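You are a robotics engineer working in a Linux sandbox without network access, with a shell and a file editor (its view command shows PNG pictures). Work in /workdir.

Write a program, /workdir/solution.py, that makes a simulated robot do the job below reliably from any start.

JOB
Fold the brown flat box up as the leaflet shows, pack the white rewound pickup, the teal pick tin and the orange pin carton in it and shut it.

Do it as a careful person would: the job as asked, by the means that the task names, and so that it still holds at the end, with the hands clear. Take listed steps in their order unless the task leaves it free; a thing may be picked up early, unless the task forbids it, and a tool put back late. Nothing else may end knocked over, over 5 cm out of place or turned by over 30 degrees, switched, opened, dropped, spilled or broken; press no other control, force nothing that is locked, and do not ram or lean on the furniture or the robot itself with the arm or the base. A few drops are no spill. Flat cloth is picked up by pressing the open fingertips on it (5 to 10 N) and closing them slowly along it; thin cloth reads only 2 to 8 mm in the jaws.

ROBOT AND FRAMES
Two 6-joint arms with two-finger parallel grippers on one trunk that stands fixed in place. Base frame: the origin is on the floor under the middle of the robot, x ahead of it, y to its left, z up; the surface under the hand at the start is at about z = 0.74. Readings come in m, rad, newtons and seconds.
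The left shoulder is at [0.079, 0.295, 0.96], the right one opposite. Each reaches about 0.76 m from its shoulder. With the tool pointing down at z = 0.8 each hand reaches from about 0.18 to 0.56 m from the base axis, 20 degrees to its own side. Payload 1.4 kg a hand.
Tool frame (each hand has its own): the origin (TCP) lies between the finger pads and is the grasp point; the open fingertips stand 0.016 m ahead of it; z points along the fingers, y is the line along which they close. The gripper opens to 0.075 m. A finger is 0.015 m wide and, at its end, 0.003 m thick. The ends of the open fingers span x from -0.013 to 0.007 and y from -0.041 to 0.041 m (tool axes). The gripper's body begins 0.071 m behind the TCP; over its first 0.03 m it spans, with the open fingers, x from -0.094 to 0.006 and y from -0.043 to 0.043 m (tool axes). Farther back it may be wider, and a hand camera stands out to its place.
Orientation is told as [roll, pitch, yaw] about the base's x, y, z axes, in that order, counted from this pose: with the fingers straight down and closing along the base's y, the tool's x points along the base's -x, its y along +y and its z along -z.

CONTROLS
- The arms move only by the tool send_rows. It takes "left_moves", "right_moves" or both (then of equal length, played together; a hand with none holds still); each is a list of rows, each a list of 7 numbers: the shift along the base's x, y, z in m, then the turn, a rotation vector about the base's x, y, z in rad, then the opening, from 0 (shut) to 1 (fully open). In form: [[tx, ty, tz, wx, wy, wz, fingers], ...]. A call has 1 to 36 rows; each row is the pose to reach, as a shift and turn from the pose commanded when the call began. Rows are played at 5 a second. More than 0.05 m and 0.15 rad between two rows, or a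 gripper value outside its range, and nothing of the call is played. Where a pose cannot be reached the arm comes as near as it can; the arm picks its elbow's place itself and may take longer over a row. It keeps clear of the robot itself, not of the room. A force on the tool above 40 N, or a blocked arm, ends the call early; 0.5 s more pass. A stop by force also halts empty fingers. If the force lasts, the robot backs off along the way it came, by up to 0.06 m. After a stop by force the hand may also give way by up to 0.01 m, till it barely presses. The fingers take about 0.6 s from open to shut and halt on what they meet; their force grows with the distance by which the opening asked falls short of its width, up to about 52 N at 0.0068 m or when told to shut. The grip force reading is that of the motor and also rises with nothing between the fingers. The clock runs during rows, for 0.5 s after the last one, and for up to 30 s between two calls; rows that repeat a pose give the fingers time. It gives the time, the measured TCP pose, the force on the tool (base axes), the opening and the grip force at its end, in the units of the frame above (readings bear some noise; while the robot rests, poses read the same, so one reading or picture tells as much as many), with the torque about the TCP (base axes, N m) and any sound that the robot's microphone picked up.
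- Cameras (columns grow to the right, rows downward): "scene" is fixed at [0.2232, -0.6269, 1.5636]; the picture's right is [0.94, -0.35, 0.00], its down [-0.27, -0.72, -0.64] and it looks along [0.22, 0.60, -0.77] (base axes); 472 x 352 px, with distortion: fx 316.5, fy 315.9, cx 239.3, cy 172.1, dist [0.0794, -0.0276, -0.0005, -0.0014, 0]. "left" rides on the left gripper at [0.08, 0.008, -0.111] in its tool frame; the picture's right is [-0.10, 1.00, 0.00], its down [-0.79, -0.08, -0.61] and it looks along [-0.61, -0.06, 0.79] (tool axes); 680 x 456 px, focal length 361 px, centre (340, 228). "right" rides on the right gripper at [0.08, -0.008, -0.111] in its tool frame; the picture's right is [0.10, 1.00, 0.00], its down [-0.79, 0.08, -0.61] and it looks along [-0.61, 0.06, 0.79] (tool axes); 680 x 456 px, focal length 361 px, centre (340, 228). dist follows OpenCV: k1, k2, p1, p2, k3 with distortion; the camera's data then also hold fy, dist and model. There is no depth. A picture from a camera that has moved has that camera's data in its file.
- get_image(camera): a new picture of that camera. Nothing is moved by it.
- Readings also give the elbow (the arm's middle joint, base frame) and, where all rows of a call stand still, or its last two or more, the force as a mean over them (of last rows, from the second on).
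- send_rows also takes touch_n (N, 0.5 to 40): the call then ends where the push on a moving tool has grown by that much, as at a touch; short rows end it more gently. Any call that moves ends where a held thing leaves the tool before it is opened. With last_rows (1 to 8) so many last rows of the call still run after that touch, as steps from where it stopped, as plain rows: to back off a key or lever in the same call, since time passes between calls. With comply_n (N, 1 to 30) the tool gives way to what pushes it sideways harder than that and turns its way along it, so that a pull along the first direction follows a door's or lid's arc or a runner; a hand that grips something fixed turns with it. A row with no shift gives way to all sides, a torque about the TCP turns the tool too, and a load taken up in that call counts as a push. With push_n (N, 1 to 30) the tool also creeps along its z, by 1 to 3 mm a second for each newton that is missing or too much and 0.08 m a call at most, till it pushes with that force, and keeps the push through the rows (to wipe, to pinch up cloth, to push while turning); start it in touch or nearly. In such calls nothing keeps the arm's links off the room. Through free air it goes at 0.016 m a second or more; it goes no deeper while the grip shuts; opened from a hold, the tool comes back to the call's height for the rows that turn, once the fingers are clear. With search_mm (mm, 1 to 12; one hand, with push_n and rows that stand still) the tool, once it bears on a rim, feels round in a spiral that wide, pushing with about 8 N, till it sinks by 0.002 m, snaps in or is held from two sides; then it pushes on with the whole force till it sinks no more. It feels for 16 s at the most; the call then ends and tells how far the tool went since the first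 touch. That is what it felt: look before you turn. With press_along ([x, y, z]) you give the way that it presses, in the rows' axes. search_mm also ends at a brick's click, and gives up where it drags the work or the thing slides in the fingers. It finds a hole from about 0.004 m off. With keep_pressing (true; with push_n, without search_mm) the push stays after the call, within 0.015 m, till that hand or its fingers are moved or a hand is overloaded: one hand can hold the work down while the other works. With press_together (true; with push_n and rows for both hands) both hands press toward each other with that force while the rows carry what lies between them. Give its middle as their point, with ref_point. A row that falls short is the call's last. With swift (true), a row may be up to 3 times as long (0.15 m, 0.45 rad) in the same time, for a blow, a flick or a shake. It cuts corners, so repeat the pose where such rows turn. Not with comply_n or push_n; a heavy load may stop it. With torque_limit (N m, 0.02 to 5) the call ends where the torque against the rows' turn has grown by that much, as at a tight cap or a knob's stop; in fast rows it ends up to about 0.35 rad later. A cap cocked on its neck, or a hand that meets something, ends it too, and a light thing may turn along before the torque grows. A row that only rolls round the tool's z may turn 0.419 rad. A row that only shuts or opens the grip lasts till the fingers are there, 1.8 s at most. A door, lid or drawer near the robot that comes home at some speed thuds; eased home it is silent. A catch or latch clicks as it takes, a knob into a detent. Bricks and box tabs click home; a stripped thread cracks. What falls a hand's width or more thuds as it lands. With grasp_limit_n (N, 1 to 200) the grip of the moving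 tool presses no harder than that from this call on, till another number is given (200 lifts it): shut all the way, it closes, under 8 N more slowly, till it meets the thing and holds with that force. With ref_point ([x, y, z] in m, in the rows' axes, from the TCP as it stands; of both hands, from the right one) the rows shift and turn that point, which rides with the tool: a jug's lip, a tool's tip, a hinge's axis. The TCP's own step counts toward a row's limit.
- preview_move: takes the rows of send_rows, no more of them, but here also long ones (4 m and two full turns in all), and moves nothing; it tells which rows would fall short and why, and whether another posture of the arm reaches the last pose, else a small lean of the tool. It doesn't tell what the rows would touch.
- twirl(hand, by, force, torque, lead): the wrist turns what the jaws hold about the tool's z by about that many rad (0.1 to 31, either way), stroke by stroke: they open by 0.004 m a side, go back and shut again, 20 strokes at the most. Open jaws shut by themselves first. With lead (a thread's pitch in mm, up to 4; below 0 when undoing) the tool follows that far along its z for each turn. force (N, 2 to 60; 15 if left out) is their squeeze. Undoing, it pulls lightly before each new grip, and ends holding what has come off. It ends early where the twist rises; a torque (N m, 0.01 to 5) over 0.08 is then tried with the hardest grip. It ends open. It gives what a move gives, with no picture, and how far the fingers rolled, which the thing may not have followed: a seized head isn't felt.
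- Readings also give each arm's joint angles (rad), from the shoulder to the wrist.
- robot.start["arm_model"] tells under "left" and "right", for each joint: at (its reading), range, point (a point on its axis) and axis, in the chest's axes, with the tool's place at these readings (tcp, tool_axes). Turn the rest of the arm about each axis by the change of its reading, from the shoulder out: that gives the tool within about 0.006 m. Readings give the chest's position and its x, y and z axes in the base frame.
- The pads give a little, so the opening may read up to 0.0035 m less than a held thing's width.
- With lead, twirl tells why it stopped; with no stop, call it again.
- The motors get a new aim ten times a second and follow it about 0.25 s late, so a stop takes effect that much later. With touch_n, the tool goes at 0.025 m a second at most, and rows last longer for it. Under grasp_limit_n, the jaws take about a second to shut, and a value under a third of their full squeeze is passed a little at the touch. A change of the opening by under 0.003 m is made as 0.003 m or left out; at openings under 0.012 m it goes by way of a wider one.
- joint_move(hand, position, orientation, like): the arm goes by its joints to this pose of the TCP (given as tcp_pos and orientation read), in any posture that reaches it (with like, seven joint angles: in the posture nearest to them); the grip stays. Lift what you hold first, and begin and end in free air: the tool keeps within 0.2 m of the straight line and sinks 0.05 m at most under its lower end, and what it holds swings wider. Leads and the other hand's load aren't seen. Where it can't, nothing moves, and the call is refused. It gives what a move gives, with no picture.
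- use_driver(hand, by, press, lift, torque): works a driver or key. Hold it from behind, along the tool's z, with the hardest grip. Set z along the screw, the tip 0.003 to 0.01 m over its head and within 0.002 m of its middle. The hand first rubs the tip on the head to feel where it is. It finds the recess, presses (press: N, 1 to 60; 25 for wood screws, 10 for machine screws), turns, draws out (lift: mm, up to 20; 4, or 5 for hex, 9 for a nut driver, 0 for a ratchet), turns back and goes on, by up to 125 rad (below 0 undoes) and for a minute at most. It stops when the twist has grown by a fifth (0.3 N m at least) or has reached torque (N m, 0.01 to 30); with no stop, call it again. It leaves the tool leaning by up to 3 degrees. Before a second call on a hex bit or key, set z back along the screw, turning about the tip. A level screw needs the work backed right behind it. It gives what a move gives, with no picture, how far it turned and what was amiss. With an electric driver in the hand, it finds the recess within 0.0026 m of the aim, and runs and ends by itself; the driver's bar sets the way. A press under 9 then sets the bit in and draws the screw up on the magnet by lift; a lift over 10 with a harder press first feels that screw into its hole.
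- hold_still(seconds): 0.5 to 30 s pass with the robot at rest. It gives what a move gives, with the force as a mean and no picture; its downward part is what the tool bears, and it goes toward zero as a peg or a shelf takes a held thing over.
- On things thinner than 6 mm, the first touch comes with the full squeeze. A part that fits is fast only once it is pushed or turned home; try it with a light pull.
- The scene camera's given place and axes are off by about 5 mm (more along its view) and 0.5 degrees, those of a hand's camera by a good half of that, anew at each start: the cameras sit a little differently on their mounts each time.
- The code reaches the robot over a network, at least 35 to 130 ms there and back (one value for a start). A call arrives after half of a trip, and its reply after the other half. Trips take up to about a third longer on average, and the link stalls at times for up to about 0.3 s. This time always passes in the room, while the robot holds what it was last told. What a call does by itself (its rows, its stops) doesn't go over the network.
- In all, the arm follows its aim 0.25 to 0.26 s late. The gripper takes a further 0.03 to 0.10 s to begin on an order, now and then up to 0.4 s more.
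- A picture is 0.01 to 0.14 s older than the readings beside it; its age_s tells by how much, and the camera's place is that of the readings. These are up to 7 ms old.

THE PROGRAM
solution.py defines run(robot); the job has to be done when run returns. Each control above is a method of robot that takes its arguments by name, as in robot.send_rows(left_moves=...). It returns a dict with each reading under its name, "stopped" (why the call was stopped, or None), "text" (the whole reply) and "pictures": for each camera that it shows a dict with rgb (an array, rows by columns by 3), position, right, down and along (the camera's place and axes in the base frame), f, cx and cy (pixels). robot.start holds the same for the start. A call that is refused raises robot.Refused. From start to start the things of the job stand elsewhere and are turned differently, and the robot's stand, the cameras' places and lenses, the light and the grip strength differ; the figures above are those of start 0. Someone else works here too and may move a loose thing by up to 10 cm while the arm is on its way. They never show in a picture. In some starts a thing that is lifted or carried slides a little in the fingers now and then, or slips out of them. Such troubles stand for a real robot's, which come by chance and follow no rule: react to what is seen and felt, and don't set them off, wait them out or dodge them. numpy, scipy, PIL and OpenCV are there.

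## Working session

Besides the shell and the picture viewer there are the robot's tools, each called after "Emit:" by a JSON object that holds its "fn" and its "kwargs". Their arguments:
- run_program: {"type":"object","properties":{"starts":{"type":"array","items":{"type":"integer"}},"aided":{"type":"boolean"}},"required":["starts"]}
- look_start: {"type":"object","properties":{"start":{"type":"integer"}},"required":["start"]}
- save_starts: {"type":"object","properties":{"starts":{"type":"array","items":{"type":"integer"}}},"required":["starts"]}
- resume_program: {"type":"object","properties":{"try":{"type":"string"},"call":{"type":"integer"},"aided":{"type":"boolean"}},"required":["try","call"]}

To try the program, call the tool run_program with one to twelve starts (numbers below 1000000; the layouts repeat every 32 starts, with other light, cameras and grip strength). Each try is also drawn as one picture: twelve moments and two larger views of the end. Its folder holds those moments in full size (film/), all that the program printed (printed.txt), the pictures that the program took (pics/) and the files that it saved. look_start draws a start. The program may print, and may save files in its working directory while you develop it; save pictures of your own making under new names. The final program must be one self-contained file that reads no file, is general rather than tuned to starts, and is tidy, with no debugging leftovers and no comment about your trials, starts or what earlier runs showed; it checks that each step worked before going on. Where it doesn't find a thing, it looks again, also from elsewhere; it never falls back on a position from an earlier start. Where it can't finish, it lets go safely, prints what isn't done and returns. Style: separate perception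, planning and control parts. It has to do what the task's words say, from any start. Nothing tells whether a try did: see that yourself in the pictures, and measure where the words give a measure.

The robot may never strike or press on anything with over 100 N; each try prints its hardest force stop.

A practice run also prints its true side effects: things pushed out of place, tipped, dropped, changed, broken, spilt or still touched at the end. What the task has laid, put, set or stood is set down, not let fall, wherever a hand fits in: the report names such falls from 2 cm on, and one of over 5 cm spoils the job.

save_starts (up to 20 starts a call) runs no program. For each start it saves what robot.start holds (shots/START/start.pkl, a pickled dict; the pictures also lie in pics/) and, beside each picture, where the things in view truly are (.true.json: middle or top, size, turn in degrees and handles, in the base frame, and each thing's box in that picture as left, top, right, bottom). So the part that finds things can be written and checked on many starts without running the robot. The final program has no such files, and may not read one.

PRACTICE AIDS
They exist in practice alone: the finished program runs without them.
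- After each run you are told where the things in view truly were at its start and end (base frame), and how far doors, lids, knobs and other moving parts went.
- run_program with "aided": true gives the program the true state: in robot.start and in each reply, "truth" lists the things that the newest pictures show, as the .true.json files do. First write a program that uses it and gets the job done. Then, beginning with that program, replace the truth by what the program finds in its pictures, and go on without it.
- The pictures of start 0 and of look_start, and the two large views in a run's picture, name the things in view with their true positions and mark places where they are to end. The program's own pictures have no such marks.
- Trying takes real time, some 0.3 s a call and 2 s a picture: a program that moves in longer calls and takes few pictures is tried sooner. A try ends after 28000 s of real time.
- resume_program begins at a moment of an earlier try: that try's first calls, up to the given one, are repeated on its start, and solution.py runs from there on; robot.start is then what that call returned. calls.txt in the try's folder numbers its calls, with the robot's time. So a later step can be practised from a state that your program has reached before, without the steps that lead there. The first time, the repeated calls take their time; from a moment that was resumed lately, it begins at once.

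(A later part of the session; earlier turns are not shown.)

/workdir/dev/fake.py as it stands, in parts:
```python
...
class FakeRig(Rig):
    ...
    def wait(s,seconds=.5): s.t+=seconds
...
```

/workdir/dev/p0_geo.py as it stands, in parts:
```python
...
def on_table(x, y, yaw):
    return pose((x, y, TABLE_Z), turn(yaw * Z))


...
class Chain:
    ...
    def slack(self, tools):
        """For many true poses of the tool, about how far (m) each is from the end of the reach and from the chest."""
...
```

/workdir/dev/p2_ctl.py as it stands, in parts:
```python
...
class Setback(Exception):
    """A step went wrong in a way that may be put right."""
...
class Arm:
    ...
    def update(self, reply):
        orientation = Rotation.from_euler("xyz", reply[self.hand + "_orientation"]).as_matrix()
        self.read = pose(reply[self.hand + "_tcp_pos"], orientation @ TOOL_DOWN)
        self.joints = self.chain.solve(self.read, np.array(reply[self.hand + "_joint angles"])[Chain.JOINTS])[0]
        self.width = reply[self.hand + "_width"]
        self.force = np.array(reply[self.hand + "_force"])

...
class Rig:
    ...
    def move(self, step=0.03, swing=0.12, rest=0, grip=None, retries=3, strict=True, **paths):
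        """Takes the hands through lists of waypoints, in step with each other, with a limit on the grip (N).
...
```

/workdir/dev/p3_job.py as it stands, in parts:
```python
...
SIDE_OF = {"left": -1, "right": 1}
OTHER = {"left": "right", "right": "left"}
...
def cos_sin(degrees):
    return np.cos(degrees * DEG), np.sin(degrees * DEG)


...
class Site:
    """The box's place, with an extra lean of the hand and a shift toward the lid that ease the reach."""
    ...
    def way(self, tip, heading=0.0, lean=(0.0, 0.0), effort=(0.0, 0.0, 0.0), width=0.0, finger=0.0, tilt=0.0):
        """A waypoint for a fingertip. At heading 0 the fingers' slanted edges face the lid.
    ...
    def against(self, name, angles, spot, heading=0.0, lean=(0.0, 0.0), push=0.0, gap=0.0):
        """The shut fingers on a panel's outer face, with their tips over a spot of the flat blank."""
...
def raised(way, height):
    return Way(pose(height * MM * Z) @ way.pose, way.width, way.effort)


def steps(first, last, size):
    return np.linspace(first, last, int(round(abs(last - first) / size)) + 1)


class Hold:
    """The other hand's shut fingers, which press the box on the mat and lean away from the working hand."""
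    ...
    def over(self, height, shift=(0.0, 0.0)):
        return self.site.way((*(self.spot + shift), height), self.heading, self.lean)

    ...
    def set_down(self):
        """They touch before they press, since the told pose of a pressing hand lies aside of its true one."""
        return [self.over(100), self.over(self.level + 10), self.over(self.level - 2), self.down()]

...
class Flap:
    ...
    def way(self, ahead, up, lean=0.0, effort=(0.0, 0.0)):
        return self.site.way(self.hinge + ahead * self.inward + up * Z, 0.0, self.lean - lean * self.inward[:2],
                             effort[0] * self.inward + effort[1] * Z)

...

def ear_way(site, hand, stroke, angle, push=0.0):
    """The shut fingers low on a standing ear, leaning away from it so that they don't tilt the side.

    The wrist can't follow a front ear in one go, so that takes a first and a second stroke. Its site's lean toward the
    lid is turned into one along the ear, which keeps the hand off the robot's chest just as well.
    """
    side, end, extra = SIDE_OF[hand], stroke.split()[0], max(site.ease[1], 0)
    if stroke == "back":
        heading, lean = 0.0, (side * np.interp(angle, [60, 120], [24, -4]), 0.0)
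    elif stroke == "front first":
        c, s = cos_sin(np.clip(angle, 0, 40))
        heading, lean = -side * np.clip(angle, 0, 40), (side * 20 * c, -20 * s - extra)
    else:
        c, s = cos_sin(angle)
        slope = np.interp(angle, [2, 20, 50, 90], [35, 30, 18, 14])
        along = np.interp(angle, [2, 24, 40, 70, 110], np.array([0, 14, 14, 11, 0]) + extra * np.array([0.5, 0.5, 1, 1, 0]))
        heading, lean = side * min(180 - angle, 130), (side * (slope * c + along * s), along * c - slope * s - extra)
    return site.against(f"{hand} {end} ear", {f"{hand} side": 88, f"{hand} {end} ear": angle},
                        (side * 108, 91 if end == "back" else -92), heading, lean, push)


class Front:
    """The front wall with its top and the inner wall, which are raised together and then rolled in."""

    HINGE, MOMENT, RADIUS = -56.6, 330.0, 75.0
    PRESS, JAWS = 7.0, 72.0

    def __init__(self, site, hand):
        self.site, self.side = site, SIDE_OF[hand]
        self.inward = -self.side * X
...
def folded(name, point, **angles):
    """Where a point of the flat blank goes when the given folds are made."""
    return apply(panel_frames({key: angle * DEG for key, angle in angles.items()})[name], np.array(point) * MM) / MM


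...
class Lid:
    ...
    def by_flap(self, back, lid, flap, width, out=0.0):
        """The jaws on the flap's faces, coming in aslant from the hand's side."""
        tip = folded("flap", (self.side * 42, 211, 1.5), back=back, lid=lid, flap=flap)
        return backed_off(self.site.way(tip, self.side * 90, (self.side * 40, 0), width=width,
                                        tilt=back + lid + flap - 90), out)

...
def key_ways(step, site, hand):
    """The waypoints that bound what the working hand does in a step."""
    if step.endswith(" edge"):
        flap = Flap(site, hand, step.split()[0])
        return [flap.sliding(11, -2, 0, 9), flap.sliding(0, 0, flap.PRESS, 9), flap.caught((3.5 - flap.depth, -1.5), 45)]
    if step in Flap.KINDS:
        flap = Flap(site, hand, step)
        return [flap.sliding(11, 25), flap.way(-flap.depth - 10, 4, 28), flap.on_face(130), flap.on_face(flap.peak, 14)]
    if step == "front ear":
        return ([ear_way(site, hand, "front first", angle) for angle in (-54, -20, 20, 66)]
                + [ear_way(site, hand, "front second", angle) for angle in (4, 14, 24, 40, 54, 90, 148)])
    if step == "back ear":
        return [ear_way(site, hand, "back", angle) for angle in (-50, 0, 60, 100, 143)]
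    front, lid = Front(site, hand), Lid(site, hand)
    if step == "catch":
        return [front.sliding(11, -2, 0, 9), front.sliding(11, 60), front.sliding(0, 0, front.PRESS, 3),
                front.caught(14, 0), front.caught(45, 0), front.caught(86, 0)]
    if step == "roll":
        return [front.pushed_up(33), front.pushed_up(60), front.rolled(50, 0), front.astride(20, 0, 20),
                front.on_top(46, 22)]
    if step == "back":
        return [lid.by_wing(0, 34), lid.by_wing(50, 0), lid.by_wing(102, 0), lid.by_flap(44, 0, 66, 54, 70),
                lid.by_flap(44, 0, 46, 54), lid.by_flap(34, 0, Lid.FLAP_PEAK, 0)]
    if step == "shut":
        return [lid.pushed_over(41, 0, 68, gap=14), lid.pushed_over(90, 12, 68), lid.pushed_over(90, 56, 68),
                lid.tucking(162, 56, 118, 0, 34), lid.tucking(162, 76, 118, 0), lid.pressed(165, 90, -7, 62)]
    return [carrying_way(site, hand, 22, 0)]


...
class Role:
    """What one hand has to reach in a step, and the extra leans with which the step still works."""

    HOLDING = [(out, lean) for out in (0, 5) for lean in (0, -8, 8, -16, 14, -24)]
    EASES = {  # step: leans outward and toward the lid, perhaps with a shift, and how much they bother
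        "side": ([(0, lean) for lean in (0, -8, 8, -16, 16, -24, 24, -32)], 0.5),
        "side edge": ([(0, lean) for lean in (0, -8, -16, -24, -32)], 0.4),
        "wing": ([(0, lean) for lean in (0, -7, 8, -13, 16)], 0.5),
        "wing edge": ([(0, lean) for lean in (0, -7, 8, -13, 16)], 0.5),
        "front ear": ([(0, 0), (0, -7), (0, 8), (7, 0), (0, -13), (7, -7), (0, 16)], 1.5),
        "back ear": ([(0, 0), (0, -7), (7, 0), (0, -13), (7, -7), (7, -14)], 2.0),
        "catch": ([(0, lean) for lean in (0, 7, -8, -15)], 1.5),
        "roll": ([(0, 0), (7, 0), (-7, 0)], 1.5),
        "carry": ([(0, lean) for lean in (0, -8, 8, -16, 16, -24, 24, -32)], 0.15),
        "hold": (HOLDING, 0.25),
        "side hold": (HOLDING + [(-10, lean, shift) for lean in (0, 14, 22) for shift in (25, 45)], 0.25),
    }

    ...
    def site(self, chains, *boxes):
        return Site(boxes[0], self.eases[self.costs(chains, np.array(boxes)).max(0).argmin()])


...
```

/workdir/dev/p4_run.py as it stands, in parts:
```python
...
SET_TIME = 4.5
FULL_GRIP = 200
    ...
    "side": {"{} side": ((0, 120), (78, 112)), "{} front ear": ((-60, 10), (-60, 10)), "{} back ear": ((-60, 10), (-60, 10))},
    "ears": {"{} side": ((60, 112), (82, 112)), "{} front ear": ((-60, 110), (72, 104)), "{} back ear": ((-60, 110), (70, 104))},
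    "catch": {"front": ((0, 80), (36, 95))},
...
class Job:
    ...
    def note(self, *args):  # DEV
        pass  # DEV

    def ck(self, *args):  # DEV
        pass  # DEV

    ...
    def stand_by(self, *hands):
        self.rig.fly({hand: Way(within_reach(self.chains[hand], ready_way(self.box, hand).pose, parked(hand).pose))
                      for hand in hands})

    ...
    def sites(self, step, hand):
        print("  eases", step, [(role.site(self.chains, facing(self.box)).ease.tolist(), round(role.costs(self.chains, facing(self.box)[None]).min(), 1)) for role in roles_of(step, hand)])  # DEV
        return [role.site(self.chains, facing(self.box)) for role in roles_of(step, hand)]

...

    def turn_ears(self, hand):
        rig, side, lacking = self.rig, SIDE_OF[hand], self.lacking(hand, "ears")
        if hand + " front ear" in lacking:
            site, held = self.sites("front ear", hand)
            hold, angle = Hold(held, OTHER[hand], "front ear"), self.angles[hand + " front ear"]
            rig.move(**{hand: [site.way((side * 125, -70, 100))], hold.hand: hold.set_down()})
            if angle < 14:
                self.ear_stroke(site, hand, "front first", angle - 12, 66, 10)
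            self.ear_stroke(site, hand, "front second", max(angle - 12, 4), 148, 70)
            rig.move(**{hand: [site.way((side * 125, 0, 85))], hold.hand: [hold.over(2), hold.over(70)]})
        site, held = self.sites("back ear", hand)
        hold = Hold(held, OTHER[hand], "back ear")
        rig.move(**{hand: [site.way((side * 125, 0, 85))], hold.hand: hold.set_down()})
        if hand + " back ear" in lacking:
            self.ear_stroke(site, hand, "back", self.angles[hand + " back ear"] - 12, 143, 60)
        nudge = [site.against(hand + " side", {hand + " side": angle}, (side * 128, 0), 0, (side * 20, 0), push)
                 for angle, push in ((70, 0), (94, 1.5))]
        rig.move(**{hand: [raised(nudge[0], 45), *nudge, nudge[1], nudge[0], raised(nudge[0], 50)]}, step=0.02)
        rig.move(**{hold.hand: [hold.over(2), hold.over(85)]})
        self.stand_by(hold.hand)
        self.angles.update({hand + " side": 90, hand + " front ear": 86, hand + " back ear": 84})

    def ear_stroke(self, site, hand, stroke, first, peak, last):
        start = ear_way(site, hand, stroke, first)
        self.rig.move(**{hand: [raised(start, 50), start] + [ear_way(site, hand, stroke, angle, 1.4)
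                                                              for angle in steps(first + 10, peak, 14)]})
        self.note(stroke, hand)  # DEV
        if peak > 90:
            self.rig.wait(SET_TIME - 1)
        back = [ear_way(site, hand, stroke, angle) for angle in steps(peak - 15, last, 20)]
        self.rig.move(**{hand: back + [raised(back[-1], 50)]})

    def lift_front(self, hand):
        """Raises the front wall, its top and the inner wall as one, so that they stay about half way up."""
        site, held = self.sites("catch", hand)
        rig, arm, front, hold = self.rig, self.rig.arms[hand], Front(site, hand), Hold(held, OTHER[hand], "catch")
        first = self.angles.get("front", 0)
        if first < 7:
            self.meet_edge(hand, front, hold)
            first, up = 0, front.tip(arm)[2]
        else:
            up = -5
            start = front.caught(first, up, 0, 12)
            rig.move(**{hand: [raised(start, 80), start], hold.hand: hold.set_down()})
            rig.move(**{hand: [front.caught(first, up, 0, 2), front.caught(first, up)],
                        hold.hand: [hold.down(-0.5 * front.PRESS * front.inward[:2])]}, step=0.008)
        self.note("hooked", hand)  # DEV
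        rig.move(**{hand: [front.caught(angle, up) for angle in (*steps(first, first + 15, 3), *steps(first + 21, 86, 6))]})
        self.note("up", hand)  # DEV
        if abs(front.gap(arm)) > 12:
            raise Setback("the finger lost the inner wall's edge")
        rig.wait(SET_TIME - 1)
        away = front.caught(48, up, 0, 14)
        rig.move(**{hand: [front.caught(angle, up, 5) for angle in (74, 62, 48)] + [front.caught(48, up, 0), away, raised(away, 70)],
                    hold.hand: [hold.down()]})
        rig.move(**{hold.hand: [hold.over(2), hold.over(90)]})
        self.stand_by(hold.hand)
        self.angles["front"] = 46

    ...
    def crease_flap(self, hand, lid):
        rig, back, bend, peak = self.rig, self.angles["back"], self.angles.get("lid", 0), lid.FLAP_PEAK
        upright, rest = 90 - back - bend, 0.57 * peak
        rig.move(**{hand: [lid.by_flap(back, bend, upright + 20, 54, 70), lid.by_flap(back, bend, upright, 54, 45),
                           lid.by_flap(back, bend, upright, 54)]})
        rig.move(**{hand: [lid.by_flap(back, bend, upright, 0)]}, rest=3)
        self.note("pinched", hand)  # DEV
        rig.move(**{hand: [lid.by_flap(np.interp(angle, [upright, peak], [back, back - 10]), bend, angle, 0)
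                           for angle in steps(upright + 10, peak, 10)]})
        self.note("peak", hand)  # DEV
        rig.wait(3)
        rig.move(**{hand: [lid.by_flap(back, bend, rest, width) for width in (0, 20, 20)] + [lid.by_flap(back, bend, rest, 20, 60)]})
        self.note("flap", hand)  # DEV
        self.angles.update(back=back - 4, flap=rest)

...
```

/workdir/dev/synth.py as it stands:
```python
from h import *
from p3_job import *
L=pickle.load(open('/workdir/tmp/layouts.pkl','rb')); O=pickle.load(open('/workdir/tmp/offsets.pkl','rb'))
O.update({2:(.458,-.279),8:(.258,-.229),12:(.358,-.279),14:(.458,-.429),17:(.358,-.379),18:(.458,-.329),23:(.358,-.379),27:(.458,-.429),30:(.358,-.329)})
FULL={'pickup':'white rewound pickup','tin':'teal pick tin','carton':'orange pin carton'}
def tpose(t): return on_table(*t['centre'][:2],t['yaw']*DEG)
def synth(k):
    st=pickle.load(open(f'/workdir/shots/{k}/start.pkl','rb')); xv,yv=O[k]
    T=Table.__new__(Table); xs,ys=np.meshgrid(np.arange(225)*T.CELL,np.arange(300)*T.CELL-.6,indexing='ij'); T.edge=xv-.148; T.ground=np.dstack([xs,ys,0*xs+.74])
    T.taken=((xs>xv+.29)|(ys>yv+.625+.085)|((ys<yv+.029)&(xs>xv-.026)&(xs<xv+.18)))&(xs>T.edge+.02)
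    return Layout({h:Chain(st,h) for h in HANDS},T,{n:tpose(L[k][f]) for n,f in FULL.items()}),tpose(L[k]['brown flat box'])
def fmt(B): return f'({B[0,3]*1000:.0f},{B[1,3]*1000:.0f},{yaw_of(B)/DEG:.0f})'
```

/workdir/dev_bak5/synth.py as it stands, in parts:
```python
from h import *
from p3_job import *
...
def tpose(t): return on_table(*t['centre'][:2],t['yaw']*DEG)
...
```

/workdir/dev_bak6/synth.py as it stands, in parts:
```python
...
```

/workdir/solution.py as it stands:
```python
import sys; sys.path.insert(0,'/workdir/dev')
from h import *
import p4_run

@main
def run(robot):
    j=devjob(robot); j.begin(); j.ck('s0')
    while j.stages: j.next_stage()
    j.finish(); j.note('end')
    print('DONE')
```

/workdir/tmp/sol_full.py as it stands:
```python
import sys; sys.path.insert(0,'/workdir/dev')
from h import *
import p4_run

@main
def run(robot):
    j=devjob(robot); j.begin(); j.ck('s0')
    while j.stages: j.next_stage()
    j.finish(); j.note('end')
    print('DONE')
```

View /workdir/tmp/w1.png

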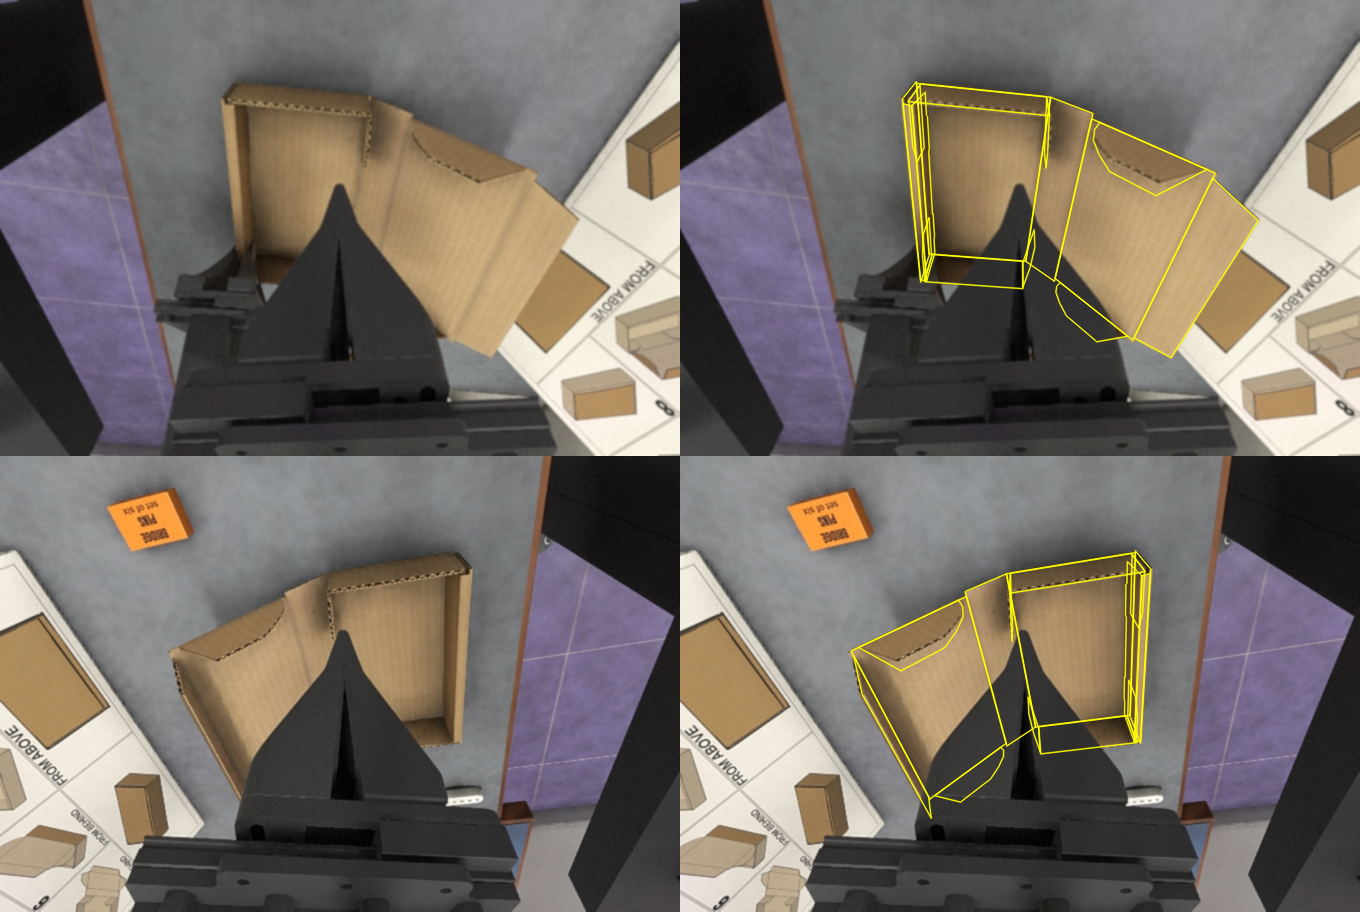

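```bash
cd /workdir/dev && sed -n '/^def make_panels/,/^PANELS/p' p0_geo.py; sed -n '/^def outer_gap/,$p' p0_geo.py; cat fake.py; cat plot.py
```

```text
def make_panels():
    def both_halves(half):
        return half + [(-x, y) for x, y in half[::-1]]

    panels = {
        "floor": Panel(None, (0, 0), X, both_halves([(96.5, -56.6), (96.5, 56.6)]), (0, 1, 2, 3)),
        "front": Panel("floor", (0, -56.6), -X, both_halves([(98, -99.7), (98, -56.6)]), (1, 3)),
        "top": Panel("front", (0, -99.7), -X, both_halves([(94, -106.5), (94.3, -99.7)]), (1, 3)),
        "inner": Panel("top", (0, -106.5), -X, both_halves(
            [(36, -147.7), (38, -150.7), (69, -150.7), (71, -147.7), (91, -147.7), (94, -106.5)]), (5,)),
        "back": Panel("floor", (0, 56.6), X, both_halves([(96.5, 56.6), (96.5, 99.8)]), (1, 3)),
        "lid": Panel("back", (0, 99.8), X, both_halves([(92, 99.8), (92, 202.6)]), (0, 1, 2, 3)),
        "flap": Panel("lid", (0, 202.6), X, both_halves([(88, 202.6), (76, 238.2)]), (3,)),
    }
    for name, s in (("right", 1), ("left", -1)):
        def sided(outline, s=s):
            return [(s * x, y) for x, y in outline]

        panels[name + " side"] = Panel("floor", (s * 96.5, 0), -s * Y, sided(
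            [(96.5, -53), (139.9, -53), (139.9, 53), (96.5, 53)]), (0, 2, 3))
        panels[name + " front ear"] = Panel(name + " side", (0, -53), -X, sided(
            [(100, -53), (100, -109.1), (128.1, -109.1), (138, -89.4), (138, -53)]), (4,))
        panels[name + " back ear"] = Panel(name + " side", (0, 53), X, sided(
            [(99.6, 53), (99.6, 104.1), (128.1, 104.1), (138, 84.1), (138, 53)]), (4,))
        panels[name + " wing"] = Panel("lid", (s * 92, 0), -s * Y, sided(
            [(92, 107.9), (100.5, 109.6), (109.7, 116.1), (119.1, 129.2), (127.5, 145.4), (127.5, 183.1),
             (92, 196.8)]), (6,))
    return panels


PANELS = make_panels()
def outer_gap(name, frame, points):
    """The least distance of the points over a panel from its outer face."""
    local = apply(inverse(frame), points)
    over = within(PANELS[name].outline, local)
    return -local[over, 2].max() if over.any() else np.inf


class Chain:
    """Forward and inverse kinematics of one arm, as its motors reckon them."""

    JOINTS = [0, 1, 3, 4, 5, 6]
    BEAM_CORNER = (0.157, 0.832)

    def __init__(self, start, hand):
        model = start["arm_model"][hand]
        chest = np.array(start["chest position"])
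        self.home = np.array(model["at"])[self.JOINTS]
        self.limits = np.array(model["range"])[self.JOINTS]
        self.points = np.array(model["point"])[self.JOINTS] + chest
        self.axes = unit(np.array(model["axis"])[self.JOINTS])
        self.tool = pose(np.array(model["tcp"]) + chest,
                         Rotation.from_matrix(np.array(model["tool_axes"]).T).as_matrix())
        self.drift = np.zeros(3)  # From the told to the true place of a hand that is near the chest.

    def links(self, joints):
        """The tool's pose and a point and the direction of each joint's axis."""
        frame, points, axes = np.eye(4), [], []
        for point, axis, change in zip(self.points, self.axes, joints - self.home):
            points.append(apply(frame, point))
            axes.append(frame[:3, :3] @ axis)
            frame = frame @ about(point, axis * change)
        return frame @ self.tool, np.array(points), np.array(axes)

    def forward(self, joints):
        return self.links(joints)[0]

    def solve(self, goal, joints):
        """The joint angles nearest to the goal, and by how much they miss it."""
        for _ in range(30):
            tool, points, axes = self.links(joints)
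            error = np.r_[goal[:3, 3] - tool[:3, 3], 0.2 * turn_vector(goal[:3, :3] @ tool[:3, :3].T)]
            if np.abs(error).max() < 2e-5:
                break
            jacobian = np.vstack([np.cross(axes, tool[:3, 3] - points).T, 0.2 * axes.T])
            step = np.linalg.solve(jacobian.T @ jacobian + 1e-5 * np.eye(6), jacobian.T @ error)
            joints = np.clip(joints + step * min(1.0, 0.4 / np.abs(step).max()), *self.limits.T)
        return joints, np.linalg.norm(error)

    def margin(self, joints):
        return np.minimum(joints - self.limits[:, 0], self.limits[:, 1] - joints).min()

    def slack(self, tools):
        """For many true poses of the tool, about how far (m) each is from the end of the reach and from the chest."""
        across, fingers, place = tools[..., :3, 0], tools[..., :3, 2], tools[..., :3, 3]
        wrist = place - 0.1663 * fingers - 0.044 * across - [*self.points[0, :2], self.points[1, 2]]
        outward = unit(wrist * [1, 1, 0])
        sideways = np.cross(Z, outward)
        link = unit(fingers - dot(fingers, sideways)[..., None] * sideways)
        span = wrist - 0.074 * link - 0.02 * outward
        length = np.linalg.norm(span, axis=-1)
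        forearm = np.arctan2(dot(span, outward), span[..., 2]) + 0.24 + np.arccos(
            np.clip((length ** 2 - 0.0061) / (0.5044 * length), -1, 1))
        pitch = wrap(np.arctan2(dot(link, outward), link[..., 2]) - forearm)
        roll = np.arccos(np.clip(dot(across, np.cross(sideways, link)), -1, 1))
        return np.min([0.51 - length, 0.15 * (1.5 - np.abs(pitch)), 0.15 * (2.0 - roll),
                       self.off_chest(pose(-self.drift) @ tools)], 0)

    def off_chest(self, tools):
        """For many poses that the tool is told, how far the hand stays from the robot's own body."""
        across, fingers, place = tools[..., :3, 0], tools[..., :3, 2], tools[..., :3, 3]
        camera, body = place + 0.08 * across - 0.118 * fingers, place - 0.044 * across - 0.078 * fingers
        margins = [camera[..., 0] - 0.13]
        for point, from_beam, from_shoulder in ((camera, 0.043, 0.1), (body, 0.065, 0.125)):
            beyond = point[..., ::2] - self.BEAM_CORNER
            margins += [np.linalg.norm(np.maximum(beyond, 0), axis=-1) + np.minimum(beyond.max(-1), 0) - from_beam,
                        np.linalg.norm(point[..., :2] - self.points[0, :2], axis=-1) - from_shoulder]
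        return np.min(margins, 0)

    def way_off_chest(self, tool):
        """The least shift that keeps the hand off the robot's body."""
        gap, *nearby = self.off_chest(np.array([pose(shift) @ tool for shift in (0 * X, MM * X, MM * Y, MM * Z)]))
        return max(4 * MM - gap, 0) * unit(np.array(nearby) - gap)
"""offline robot that tracks its aims perfectly; checks reach and clearances"""
from synth import *
import p4_run
class FakeRig(Rig):
    def __init__(s,start):
        s.arms={h:Arm(start,h) for h in HANDS}; s.heard=[]; s.t=0; s.worst={}; s.reply={'stopped':None}; s.job=None
        for a in s.arms.values(): a.aim=a.tool
    def wait(s,seconds=.5): s.t+=seconds
    def look(s,c): return None
    def settle(s,*h): pass
    def send(s,orders,grip):
        n=len(next(iter(orders.values()))); s.t+=n*.2+.7; j=s.job
        if grip==22: s.heard=['click click']
        if j: lay=j.layout; bp=box_points(j.angles,4); tree=cKDTree(apply(j.box,bp))
        for i in range(n):
            for h,o in orders.items():
                a=s.arms[h]; told,way=o[i]
                if np.linalg.norm(told[:3,3]-a.told[:3,3])>.05: s.worst['ROW']=-1
                if np.linalg.norm(turn_vector(told[:3,:3]@a.told[:3,:3].T))>.15: s.worst['TURN']=-1
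                a.joints=a.order_for(way.pose,way.effort,a.joints)[1]; a.told=told; a.aim=way.pose; a.grip=way.width/OPENING; a.effort=way.effort; a.width=way.width if grip!=18 else s.job.w
                s.low(h[0]+'sl',a.chain.slack(way.pose)*1000+8)
                if j:
                    P=hand_points(a.width); s.low(h[0]+'room',lay.room(way.pose[None],P)[0]*1000+6)
                    s.low(h[0]+'body',tree.query(apply(way.pose,P[P[:,2]<-.045]),distance_upper_bound=.03)[0].min()*1000)
            P={h:apply(a.aim,hand_points(a.grip*OPENING)) for h,a in s.arms.items()}
            s.low('hands',cKDTree(P['left']).query(P['right'],distance_upper_bound=.03)[0].min()*1000)
        return None,n-1
    def low(s,k,v): s.worst[k]=min(s.worst.get(k,99),v)
def fakejob(k):
    st=pickle.load(open(f'/workdir/shots/{k}/start.pkl','rb')); lay,B=synth(k)
    class J(p4_run.Job):
        def __init__(s): s.rig=FakeRig(st); s.chains=lay.chains; s.box=B; s.angles={}; s.lines=[]; s.table=lay.table; s.items={n:tpose(L[k][f]) for n,f in FULL.items()}; s.packed={}; s.latched=s.lid_creased=False; s.tried=defaultdict(list); s.stages=[]
        def survey(s): s.rig.move(**{h:[parked(h)] for h in HANDS}); s.rig.worst={}; s.rig.t=40; s.rig.job=s
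        def inspect(s,hand,step,doubts=None): s.rig.fly({hand:box_view(s.chains[hand],hand,s.box,p4_run.VIEWS[step])}); s.note('view '+step,hand)
        def plan_packing(s,name): r=super().plan_packing(name); s.w=r[2]; return r
        def meet_edge(s,h,p,hold): s.touch_mat(h,p,hold); s.rig.move(**{h:[p.sliding(0,0,p.PRESS,9),p.sliding(0,0,p.PRESS,3)]})
        def withdraw(s): raise GiveUp('setback '+s.out.getvalue().splitlines()[-1])
        def spot(s,*a): return True
        def ck(s,n): s.note(n); s.lines.append('\n   '+n) if s.lines and s.lines[-1][0]!='\n' else 0
        def carry(s,goal,hand): s.lines.append(f'>{hand[0]}{fmt(goal)}'); super().carry(goal,hand)
        def note(s,tag,*h):
            bad={k:round(v) for k,v in s.rig.worst.items() if v<8}; s.rig.worst={}
            if tag in('picked','over','lifted','turned','down') or tag[:5]=='drawn': bad={k:v for k,v in bad.items() if k[1:] not in('room','body')}
            if bad: s.lines.append(f'{tag}/{h[0][0] if h else ""}{bad}'.replace("'",''))
    return J()
if __name__=='__main__':
    import io,contextlib
    p4_run.sight=lambda *a:[]
    for k in map(int,sys.argv[1:]):
        j=fakejob(k)
        j.out=io.StringIO()
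        with contextlib.redirect_stdout(j.out):
            try:
                j.begin()
                while j.stages: j.next_stage()
            except GiveUp as e: j.lines.append(f'GIVEUP {e} at {j.stages[0]}')
        print(k,round(j.rig.t),' '.join(l for l in j.lines if l[0]!='\n'),flush=True)
from synth import *
def draw(lay,items,boxes,angles={},sc=2):
    im=np.full((225,300,3),200,np.uint8); im[lay.table.taken]=(90,90,160); im[lay.table.ground[...,0]<lay.table.edge]=(120,120,120); im[lay.table.ground[...,0]<.157]=(60,60,60)
    im=cv2.resize(im,None,fx=sc,fy=sc,interpolation=cv2.INTER_NEAREST)
    px=lambda P:np.int32(((P[:,:2]-Table.CORNER)/Table.CELL*sc)[:,::-1])
    for n,p in items.items(): cv2.fillPoly(im,[cv2.convexHull(px(apply(p,ITEMS[n].surface())))],(0,140,255))
    fr=panel_frames({k:v*DEG for k,v in angles.items()})
    for i,B in enumerate(boxes):
        col=[(0,0,200),(0,150,0),(200,0,0),(150,0,150),(0,150,150)][i%5]
        for n,p in PANELS.items(): cv2.polylines(im,[px(apply(B@fr[n],np.c_[p.outline,p.outline[:,0]*0]))],True,col,1)
    return im[::-1,::-1]
if __name__=='__main__':
    ims=[]
    for k in map(int,sys.argv[1:]):
        lay,B=synth(k); ims.append(draw(lay,{n:tpose(L[k][f]) for n,f in FULL.items()},[B])); print(k,lay.table.edge)
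    cv2.imwrite('../tmp/m.png',np.hstack(ims))
```

View /workdir/runs/089_start40/film.png

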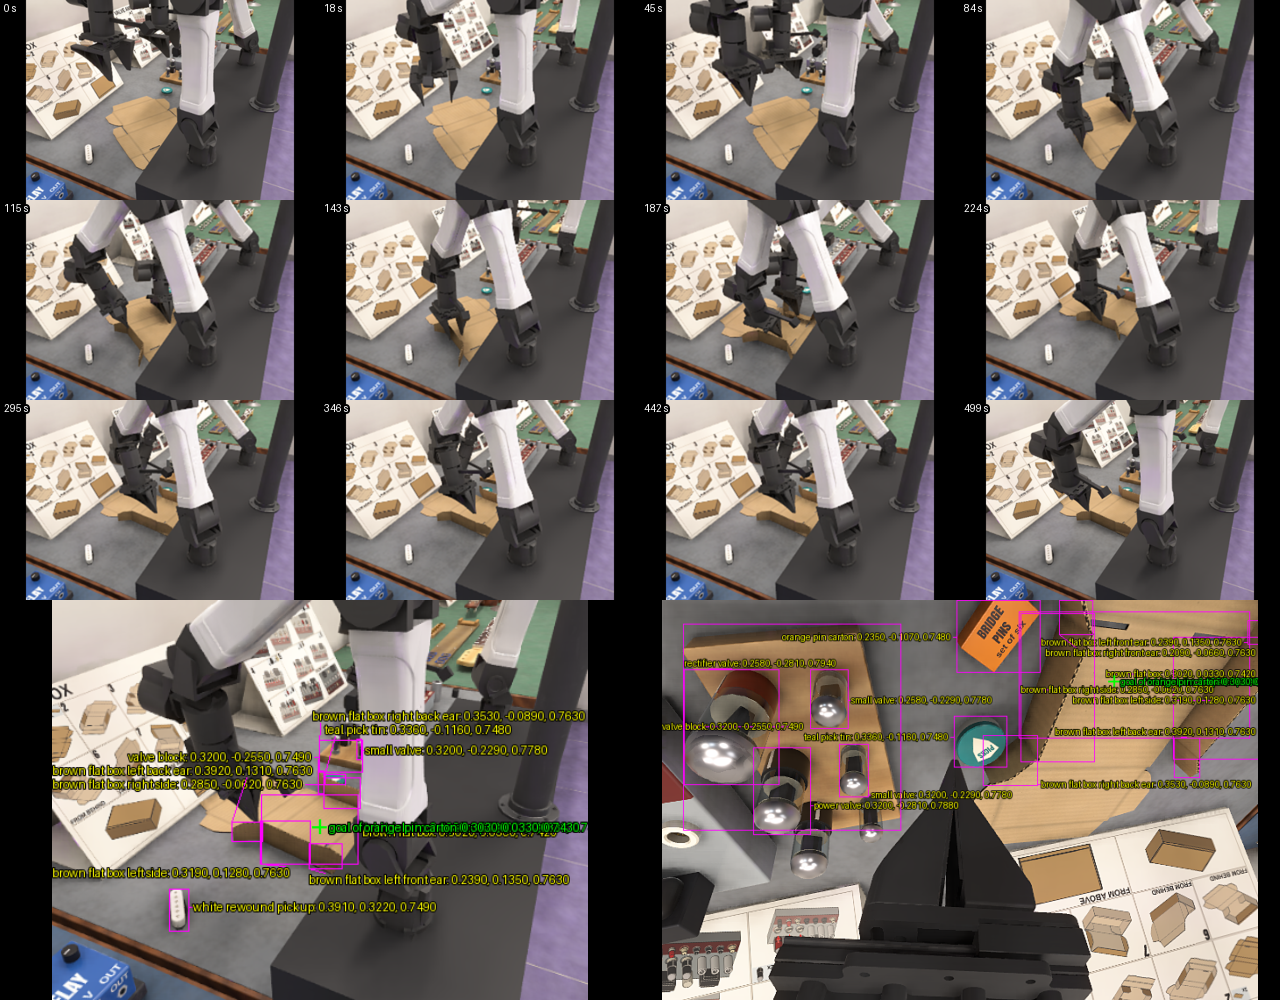

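```bash
cd /workdir && cp -r dev dev_bak7
cd dev && python3 - <<'E'
import re
p=open('p3_job.py').read()
a=p.index('def ear_way('); b=p.index('class Front:')
p=p[:a]+'''def ear_way(site, hand, end, angle, push=0.0):
    """The shut fingers low on a standing ear, leaning away from it so that they don't tilt the side."""
    side = SIDE_OF[hand]
    if end == "back":
        heading, lean = 0.0, (side * np.interp(angle, [60, 120], [24, -4]), 0.0)
    else:
        c, s = cos_sin(np.clip(angle, 0, 40))
        heading, lean = -side * np.clip(angle, 0, 40), (side * 20 * c, -20 * s)
    return site.against(f"{hand} {end} ear", {f"{hand} side": 88, f"{hand} {end} ear": angle},
                        (side * 108, 91 if end == "back" else -92), heading, lean, push)


def ear_grip(site, hand, angle, width=0.0):
    """The jaws on a front ear's faces, which the wrist can follow from about a third of its way on.

    The site's lean toward the lid becomes one along the ear.
    """
    side, (c, s) = SIDE_OF[hand], cos_sin(angle)
    tip = folded(f"{hand} front ear", (side * 118, -83, 1.5), **{f"{hand} side": 89, f"{hand} front ear": angle})
    along = (site.ease[1] + 8) * np.interp(angle, [50, 100], [1, 0])
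    return Site(site.box).way(tip, side * (180 - angle), (side * along * s, along * c), width=width)


'''+p[b:]
p=p.replace('''        return ([ear_way(site, hand, "front first", angle) for angle in (-54, -20, 20, 66)]
                + [ear_way(site, hand, "front second", angle) for angle in (4, 14, 24, 40, 54, 90, 148)])''','''        return ([ear_way(site, hand, "front", angle) for angle in (-54, -20, 20, 66)]
                + [ear_grip(site, hand, angle) for angle in (40, 60, 90, 148)])''')
p=p.replace('"front ear": ([(0, 0), (0, -7), (0, 8), (7, 0), (0, -13), (7, -7), (0, 16)], 1.5),','"front ear": ([(0, 0), (0, -7), (0, 8), (7, 0), (0, -13), (7, -7), (0, 16)], 1.0),')
open('p3_job.py','w').write(p)
E
cat > ../tmp/e1.py <<'E'
import sys; sys.path.insert(0,'/workdir/dev')
from synth import *
lay,B=synth(8)
for (x,y,yaw) in ((.30,.03,-100),(.30,.03,-90),(.30,.06,-80),(.33,.1,-87),(.38,0,-90),(.44,0,-90),(.40,.1,-90)):
    B=on_table(x,y,yaw*DEG); print(x,y,yaw)
    for h in HANDS:
        ch=lay.chains[h]
        for e in (0,8,16):
            s=Site(B,(0,e,0))
            print('  ',h[0],e,(ch.slack(np.array([ear_way(s,h,'front',a).pose for a in (-54,-20,20,40,66)]))*1000).round().astype(int),(ch.slack(np.array([ear_grip(s,h,a).pose for a in (30,40,50,60,75,90,110,148)]))*1000).round().astype(int))
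E
OMP_NUM_THREADS=1 python3 ../tmp/e1.py
```

```text
0.3 0.03 -100
   l 0 [10  4  4  5  5] [-7 -3  3  7 19 34 58 54]
   l 8 [29 19 15 16 16] [-7 10 14 15 22 34 58 54]
   l 16 [48 35 27 26 25] [-24   3  25  23  26  35  58  54]
   r 0 [ -7 -22 -26 -13  -7] [-24 -19 -12  -5   9  26  39  28]
   r 8 [11 -3 -8 -1 -1] [-14 -10  -4   0  10  26  39  28]
   r 16 [19 16 11  9  4] [-5 -1  3  4 12 25 39 28]
0.3 0.03 -90
   l 0 [  3   3 -10  -5   0] [-17 -13  -6   0  13  29  54  39]
   l 8 [14 13  8 13 12] [-6 -2  3  6 15 29 54 39]
   l 16 [27 21 24 24 24] [ 6  9 12 12 18 30 54 39]
   r 0 [  3   3 -10  -5   0] [-17 -13  -6   0  13  29  54  39]
   r 8 [14 13  8 13 12] [-6 -2  3  6 15 29 54 39]
   r 16 [27 21 24 24 24] [ 6  9 12 12 18 30 54 39]
0.3 0.06 -80
   l 0 [ -7 -22 -26 -13  -7] [-24 -19 -12  -5   9  26  39  28]
   l 8 [11 -3 -8 -1 -1] [-14 -10  -4   0  10  26  39  28]
   l 16 [19 16 11  9  4] [-5 -1  3  4 12 25 39 28]
   r 0 [10  4  4  5  5] [-7 -3  3  7 19 34 58 54]
   r 8 [29 19 15 16 16] [ 6 10 14 15 22 34 58 54]
   r 16 [48 35 27 26 25] [10 21 25 23 26 35 58 54]
0.33 0.1 -87
   l 0 [5 3 4 5 5] [ 5 11 19 26 40 57 73 55]
   l 8 [22 15 16 17 17] [-4 22 28 32 42 57 73 55]
   l 16 [39 30 28 31 29] [-23   5  33  37  44  57  73  55]
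   r 0 [14  6  4  5  5] [11 17 23 30 43 59 80 65]
   r 8 [33 23 18 19 19] [24 28 34 37 45 60 80 65]
   r 16 [53 40 33 34 31] [36 40 43 43 48 60 80 65]
0.38 0 -90
   l 0 [44 30 21 25 28] [ 26  53  69  76  90 107 114 101]
   l 8 [65 51 41 45 45] [ 13  41  68  82  92 107 114 101]
   l 16 [86 71 62 64 60] [ -1  27  55  88  94 107 114 101]
   r 0 [44 30 21 25 28] [ 26  53  69  76  90 107 114 101]
   r 8 [65 51 41 45 45] [ 13  41  68  82  92 107 114 101]
   r 16 [86 71 62 64 60] [ -1  27  55  88  94 107 114 101]
0.44 0 -90
   l 0 [99 83 70 75 80] [  8  36  62  91 116 101  79  66]
   l 8 [120 104  91  96  96] [ -3  24  52  83 122 105  79  66]
   l 16 [ 91 100 113 116 111] [-16  12  40  75 123 109  79  66]
   r 0 [99 83 70 75 80] [  8  36  62  91 116 101  79  66]
   r 8 [120 104  91  96  96] [ -3  24  52  83 122 105  79  66]
   r 16 [ 91 100 113 116 111] [-16  12  40  75 123 109  79  66]
0.4 0.1 -90
   l 0 [62 47 35 40 44] [-21   8  35  65 107 127 130 120]
   l 8 [83 68 57 61 61] [-35  -7  21  54 101 127 130 120]
   l 16 [99 89 78 81 76] [-49 -22   6  43  95 127 130 120]
   r 0 [62 47 35 40 44] [47 73 88 92 75 57 39 35]
   r 8 [83 68 57 61 61] [ 36  64  91 102  86  62  39  35]
   r 16 [104  89  78  81  76] [ 25  54  82 108  96  68  39  35]
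```

```bash
cd /workdir/dev && python3 - <<'E'
p=open('p3_job.py').read()
p=p.replace("along = (site.ease[1] + 8) * np.interp(angle, [50, 100], [1, 0])","along = max(site.ease[1], 0) * np.interp(angle, [40, 55, 80, 110], [1.5, 2, 2, 0])")
p=p.replace('''+ [ear_grip(site, hand, angle) for angle in (40, 60, 90, 148)])''','''+ [ear_grip(site, hand, angle) for angle in (42, 55, 70, 90, 148)])''')
p=p.replace('''        rig.move(**{hand: [lid.by_flap''','''        rig.move(**{hand: [lid.by_flap''')
p=p.replace('''lid.by_flap(44, 0, 66, 54, 70),
                lid.by_flap(44, 0, 46, 54),''','''lid.by_flap(44, 0, 66, 72, 70),
                lid.by_flap(44, 0, 46, 72),''')
open('p3_job.py','w').write(p)
p=open('p4_run.py').read()
a=p.index('    def turn_ears('); b=p.index('    def lift_front(')
p=p[:a]+'''    def turn_ears(self, hand):
        rig, side, lacking = self.rig, SIDE_OF[hand], self.lacking(hand, "ears")
        if hand + " front ear" in lacking:
            site, held = self.sites("front ear", hand)
            hold, angle = Hold(held, OTHER[hand], "front ear"), self.angles[hand + " front ear"]
            rig.move(**{hand: [site.way((side * 125, -70, 100))], hold.hand: hold.set_down()})
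            if angle < 8:
                self.push_ear(site, hand, "front", angle - 12, 66, 10)
            self.twist_ear(site, hand, max(angle, 42))
            rig.move(**{hand: [site.way((side * 125, 0, 85))], hold.hand: [hold.over(2), hold.over(70)]})
        site, held = self.sites("back ear", hand)
        hold = Hold(held, OTHER[hand], "back ear")
        rig.move(**{hand: [site.way((side * 125, 0, 85))], hold.hand: hold.set_down()})
        if hand + " back ear" in lacking:
            self.push_ear(site, hand, "back", self.angles[hand + " back ear"] - 12, 145, 86)
        nudge = [site.against(hand + " side", {hand + " side": angle}, (side * 128, 0), 0, (side * 20, 0), push)
                 for angle, push in ((70, 0), (94, 1.5))]
        rig.move(**{hand: [raised(nudge[0], 45), *nudge, nudge[1], nudge[0], raised(nudge[0], 50)]}, step=0.02)
        rig.move(**{hold.hand: [hold.over(2), hold.over(85)]})
        self.stand_by(hold.hand)
        self.angles.update({hand + " side": 90, hand + " front ear": 86, hand + " back ear": 84})

    def push_ear(self, site, hand, end, first, peak, last):
        start = ear_way(site, hand, end, first)
        self.rig.move(**{hand: [raised(start, 50), start] + [ear_way(site, hand, end, angle, 1.4)
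                                                              for angle in steps(first + 10, peak, 14)]})
        self.note(end, hand)  # DEV
        if peak > 90:
            self.rig.wait(SET_TIME - 1)
        back = [ear_way(site, hand, end, angle) for angle in steps(peak - 15, last, 20)]
        self.rig.move(**{hand: back + [raised(back[-1], 50)]})

    def twist_ear(self, site, hand, first):
        """Takes a front ear that is part way in between the jaws, and creases it far past square."""
        rig, start = self.rig, ear_grip(site, hand, first, 70)
        rig.move(**{hand: [raised(start, 55), start]})
        self.note("astride", hand)  # DEV
        self.ck(f"twist_{hand}")  # DEV
        rig.move(**{hand: [ear_grip(site, hand, first)]}, rest=3, grip=14)
        self.note("ear held", hand)  # DEV
        rig.move(**{hand: [ear_grip(site, hand, angle) for angle in steps(first + 8, 152, 10)]})
        self.note("twisted", hand)  # DEV
        rig.wait(SET_TIME - 1)
        rig.move(**{hand: [ear_grip(site, hand, angle) for angle in steps(140, 88, 12)]})
        self.note("back", hand)  # DEV
        loose = ear_grip(site, hand, 88, 24)
        rig.move(**{hand: [loose, loose, raised(loose, 55)]}, grip=FULL_GRIP)
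        self.note("let go", hand)  # DEV

'''+p[b:]
p=p.replace('"{} front ear": ((-60, 110), (72, 104)), "{} back ear": ((-60, 110), (70, 104))}','"{} front ear": ((-60, 110), (76, 104)), "{} back ear": ((-60, 110), (79, 104))}')
p=p.replace('''[lid.by_flap(back, bend, upright + 20, 54, 70), lid.by_flap(back, bend, upright, 54, 45),
                           lid.by_flap(back, bend, upright, 54)]})''','''[lid.by_flap(back, bend, upright + 20, 72, 70), lid.by_flap(back, bend, upright, 72, 45),
                           lid.by_flap(back, bend, upright, 72)]})''')
p=p.replace('''        self.note("pinched", hand)  # DEV
''','''        self.note("pinched", hand)  # DEV
        if rig.arms[hand].width < 0.8 * MM:
            raise Setback("the jaws missed the flap")
''')
open('p4_run.py','w').write(p)
E
sed -i 's/(30,40,50,60,75,90,110,148)/(42,55,70,80,90,110,148)/' ../tmp/e1.py; OMP_NUM_THREADS=1 python3 ../tmp/e1.py | head -28; grep -h "pinched" ../runs/08[149]_*/log.txt | grep -oE "flap=[0-9]+.* w[0-9]+$" | sed -E 's/ .* w/ w/' | tr '\n' ';'; cat ../runs/089_start52/cks.txt ../runs/089_start40/cks.txt ../runs/089_start55/cks.txt| head -40 | tr '\n' ';'
```

```text
0.3 0.03 -100
   l 0 [10  4  4  5  5] [-15  -5   9  21  33  58  54]
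   l 8 [29 19 15 16 16] [ 5 16 26 33 38 58 54]
   l 16 [48 35 27 26 25] [ 6 27 39 42 42 58 54]
   r 0 [ -7 -22 -26 -13  -7] [-28 -16   1  13  26  39  28]
   r 8 [11 -3 -8 -1 -1] [-13  -1   9  17  25  39  28]
   r 16 [19 16 11  9  4] [ 0 10 14 17 21 39 28]
0.3 0.03 -90
   l 0 [  3   3 -10  -5   0] [-23 -12   4  16  29  54  39]
   l 8 [14 13  8 13 12] [-5  6 16 24 31 54 39]
   l 16 [27 21 24 24 24] [11 22 26 29 32 54 39]
   r 0 [  3   3 -10  -5   0] [-23 -12   4  16  29  54  39]
   r 8 [14 13  8 13 12] [-5  6 16 24 31 54 39]
   r 16 [27 21 24 24 24] [11 22 26 29 32 54 39]
0.3 0.06 -80
   l 0 [ -7 -22 -26 -13  -7] [-28 -16   1  13  26  39  28]
   l 8 [11 -3 -8 -1 -1] [-13  -1   9  17  25  39  28]
   l 16 [19 16 11  9  4] [ 0 10 14 17 21 39 28]
   r 0 [10  4  4  5  5] [-15  -5   9  21  33  58  54]
   r 8 [29 19 15 16 16] [ 5 16 26 33 38 58 54]
   r 16 [48 35 27 26 25] [24 36 39 42 42 58 54]
0.33 0.1 -87
   l 0 [5 3 4 5 5] [ 2 14 31 44 57 73 55]
   l 8 [22 15 16 17 17] [19 31 42 49 57 73 55]
   l 16 [39 30 28 31 29] [ 8 27 50 53 57 73 55]
   r 0 [14  6  4  5  5] [ 6 18 34 46 59 80 65]
   r 8 [33 23 18 19 19] [24 37 47 54 61 80 65]
   r 16 [53 40 33 34 31] [42 54 58 61 63 80 65]
flap=44 w3;flap=45 w2;flap=46 w2;flap=44 w3;flap=47 w2;flap=33 w8;flap=46 w3;flap=44 w3;flap=35 w8;flap=46 w3;flap=41 w2;flap=28 w4;flap=43 w0;flap=24 w4;flap=45 w3;flap=48 w2;flap=45 w3;flap=56 w0;flap=56 w0;flap=48 w0;flap=48 w0;flap=53 w0;flap=44 w3;flap=44 w3;flap=46 w2;flap=33 w8;flap=45 w3;flap=29 w9;flap=44 w3;flap=45 w2;flap=44 w3;flap=44 w3;flap=33 w8;flap=42 w2;flap=44 w2;flap=32 w2;s0 27;side10_0 30;side9_0 53;ears8_0 68;ears8_1 81;ears8_2 92;ears8_3 103;ears8_4 114;ears8_5 125;ears8_6 136;s0 27;side10_0 30;side9_0 57;ears8_0 80;ears8_1 99;ears8_2 118;ears8_3 135;ears8_4 154;ears8_5 163;ears8_6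 172;s0 27;side10_0 30;side9_0 45;ears8_0 60;ears7_0 80;catch6_0 100;catch6_1 113;roll5_0 127;r130 131;wing4_0 145;wing3_0 160;back2_0 175;carton_0 195;tin_0 211;pickup_0 224;shut1_0 240;over 244;
```

```bash
cd /workdir && sed -i 's/rig.move(\*\*{hand: \[lid.by_flap(back, bend, upright, 0)\]}, rest=3)/rig.move(**{hand: [lid.by_flap(back, bend, upright, 0)]}, rest=4)/' dev/p4_run.py && cd dev && (OMP_NUM_THREADS=1 python3 fake.py 8 > ../tmp/f8.txt 2>&1 & OMP_NUM_THREADS=1 python3 fake.py 20 > ../tmp/f20.txt 2>&1; wait); cat ../tmp/f8.txt ../tmp/f20.txt | cut -c1-1500
```

```text
8 510 >l(300,92,-90) touch/r{lbody: 8} back/l{rbody: 7} back/r{lbody: 7} >l(327,72,-44) touch/r{lbody: 5} view catch/r{lbody: 5} rolled/r{lbody: 3} r130/r{lbody: 5} touch/l{rbody: 1} peak/l{rbody: 1} view wing/l{rbody: 1} >l(293,72,-84) >l(307,72,-74) wing held/r{rsl: 3} up/r{rsl: 5} GIVEUP setback back: the jaws missed the flap at (('back',), ('left', 'right'))
20 447 >r(347,104,-87) touch/l{rbody: 8} back/l{rbody: 7} back/r{lbody: 7} touch/r{rbody: 8} hooked/r{rbody: 6} up/r{rbody: 6} rolled/r{lbody: 7, hands: 3} r130/r{hands: 1} GIVEUP setback back: the jaws missed the flap at (('back',), ('left', 'right'))
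```

```bash
cd /workdir && sed -i 's/a.width=way.width if grip!=18/a.width=max(way.width,.001) if grip!=18/' dev/fake.py && cp tmp/sol_full.py solution.py
```

```text
(no output)
```

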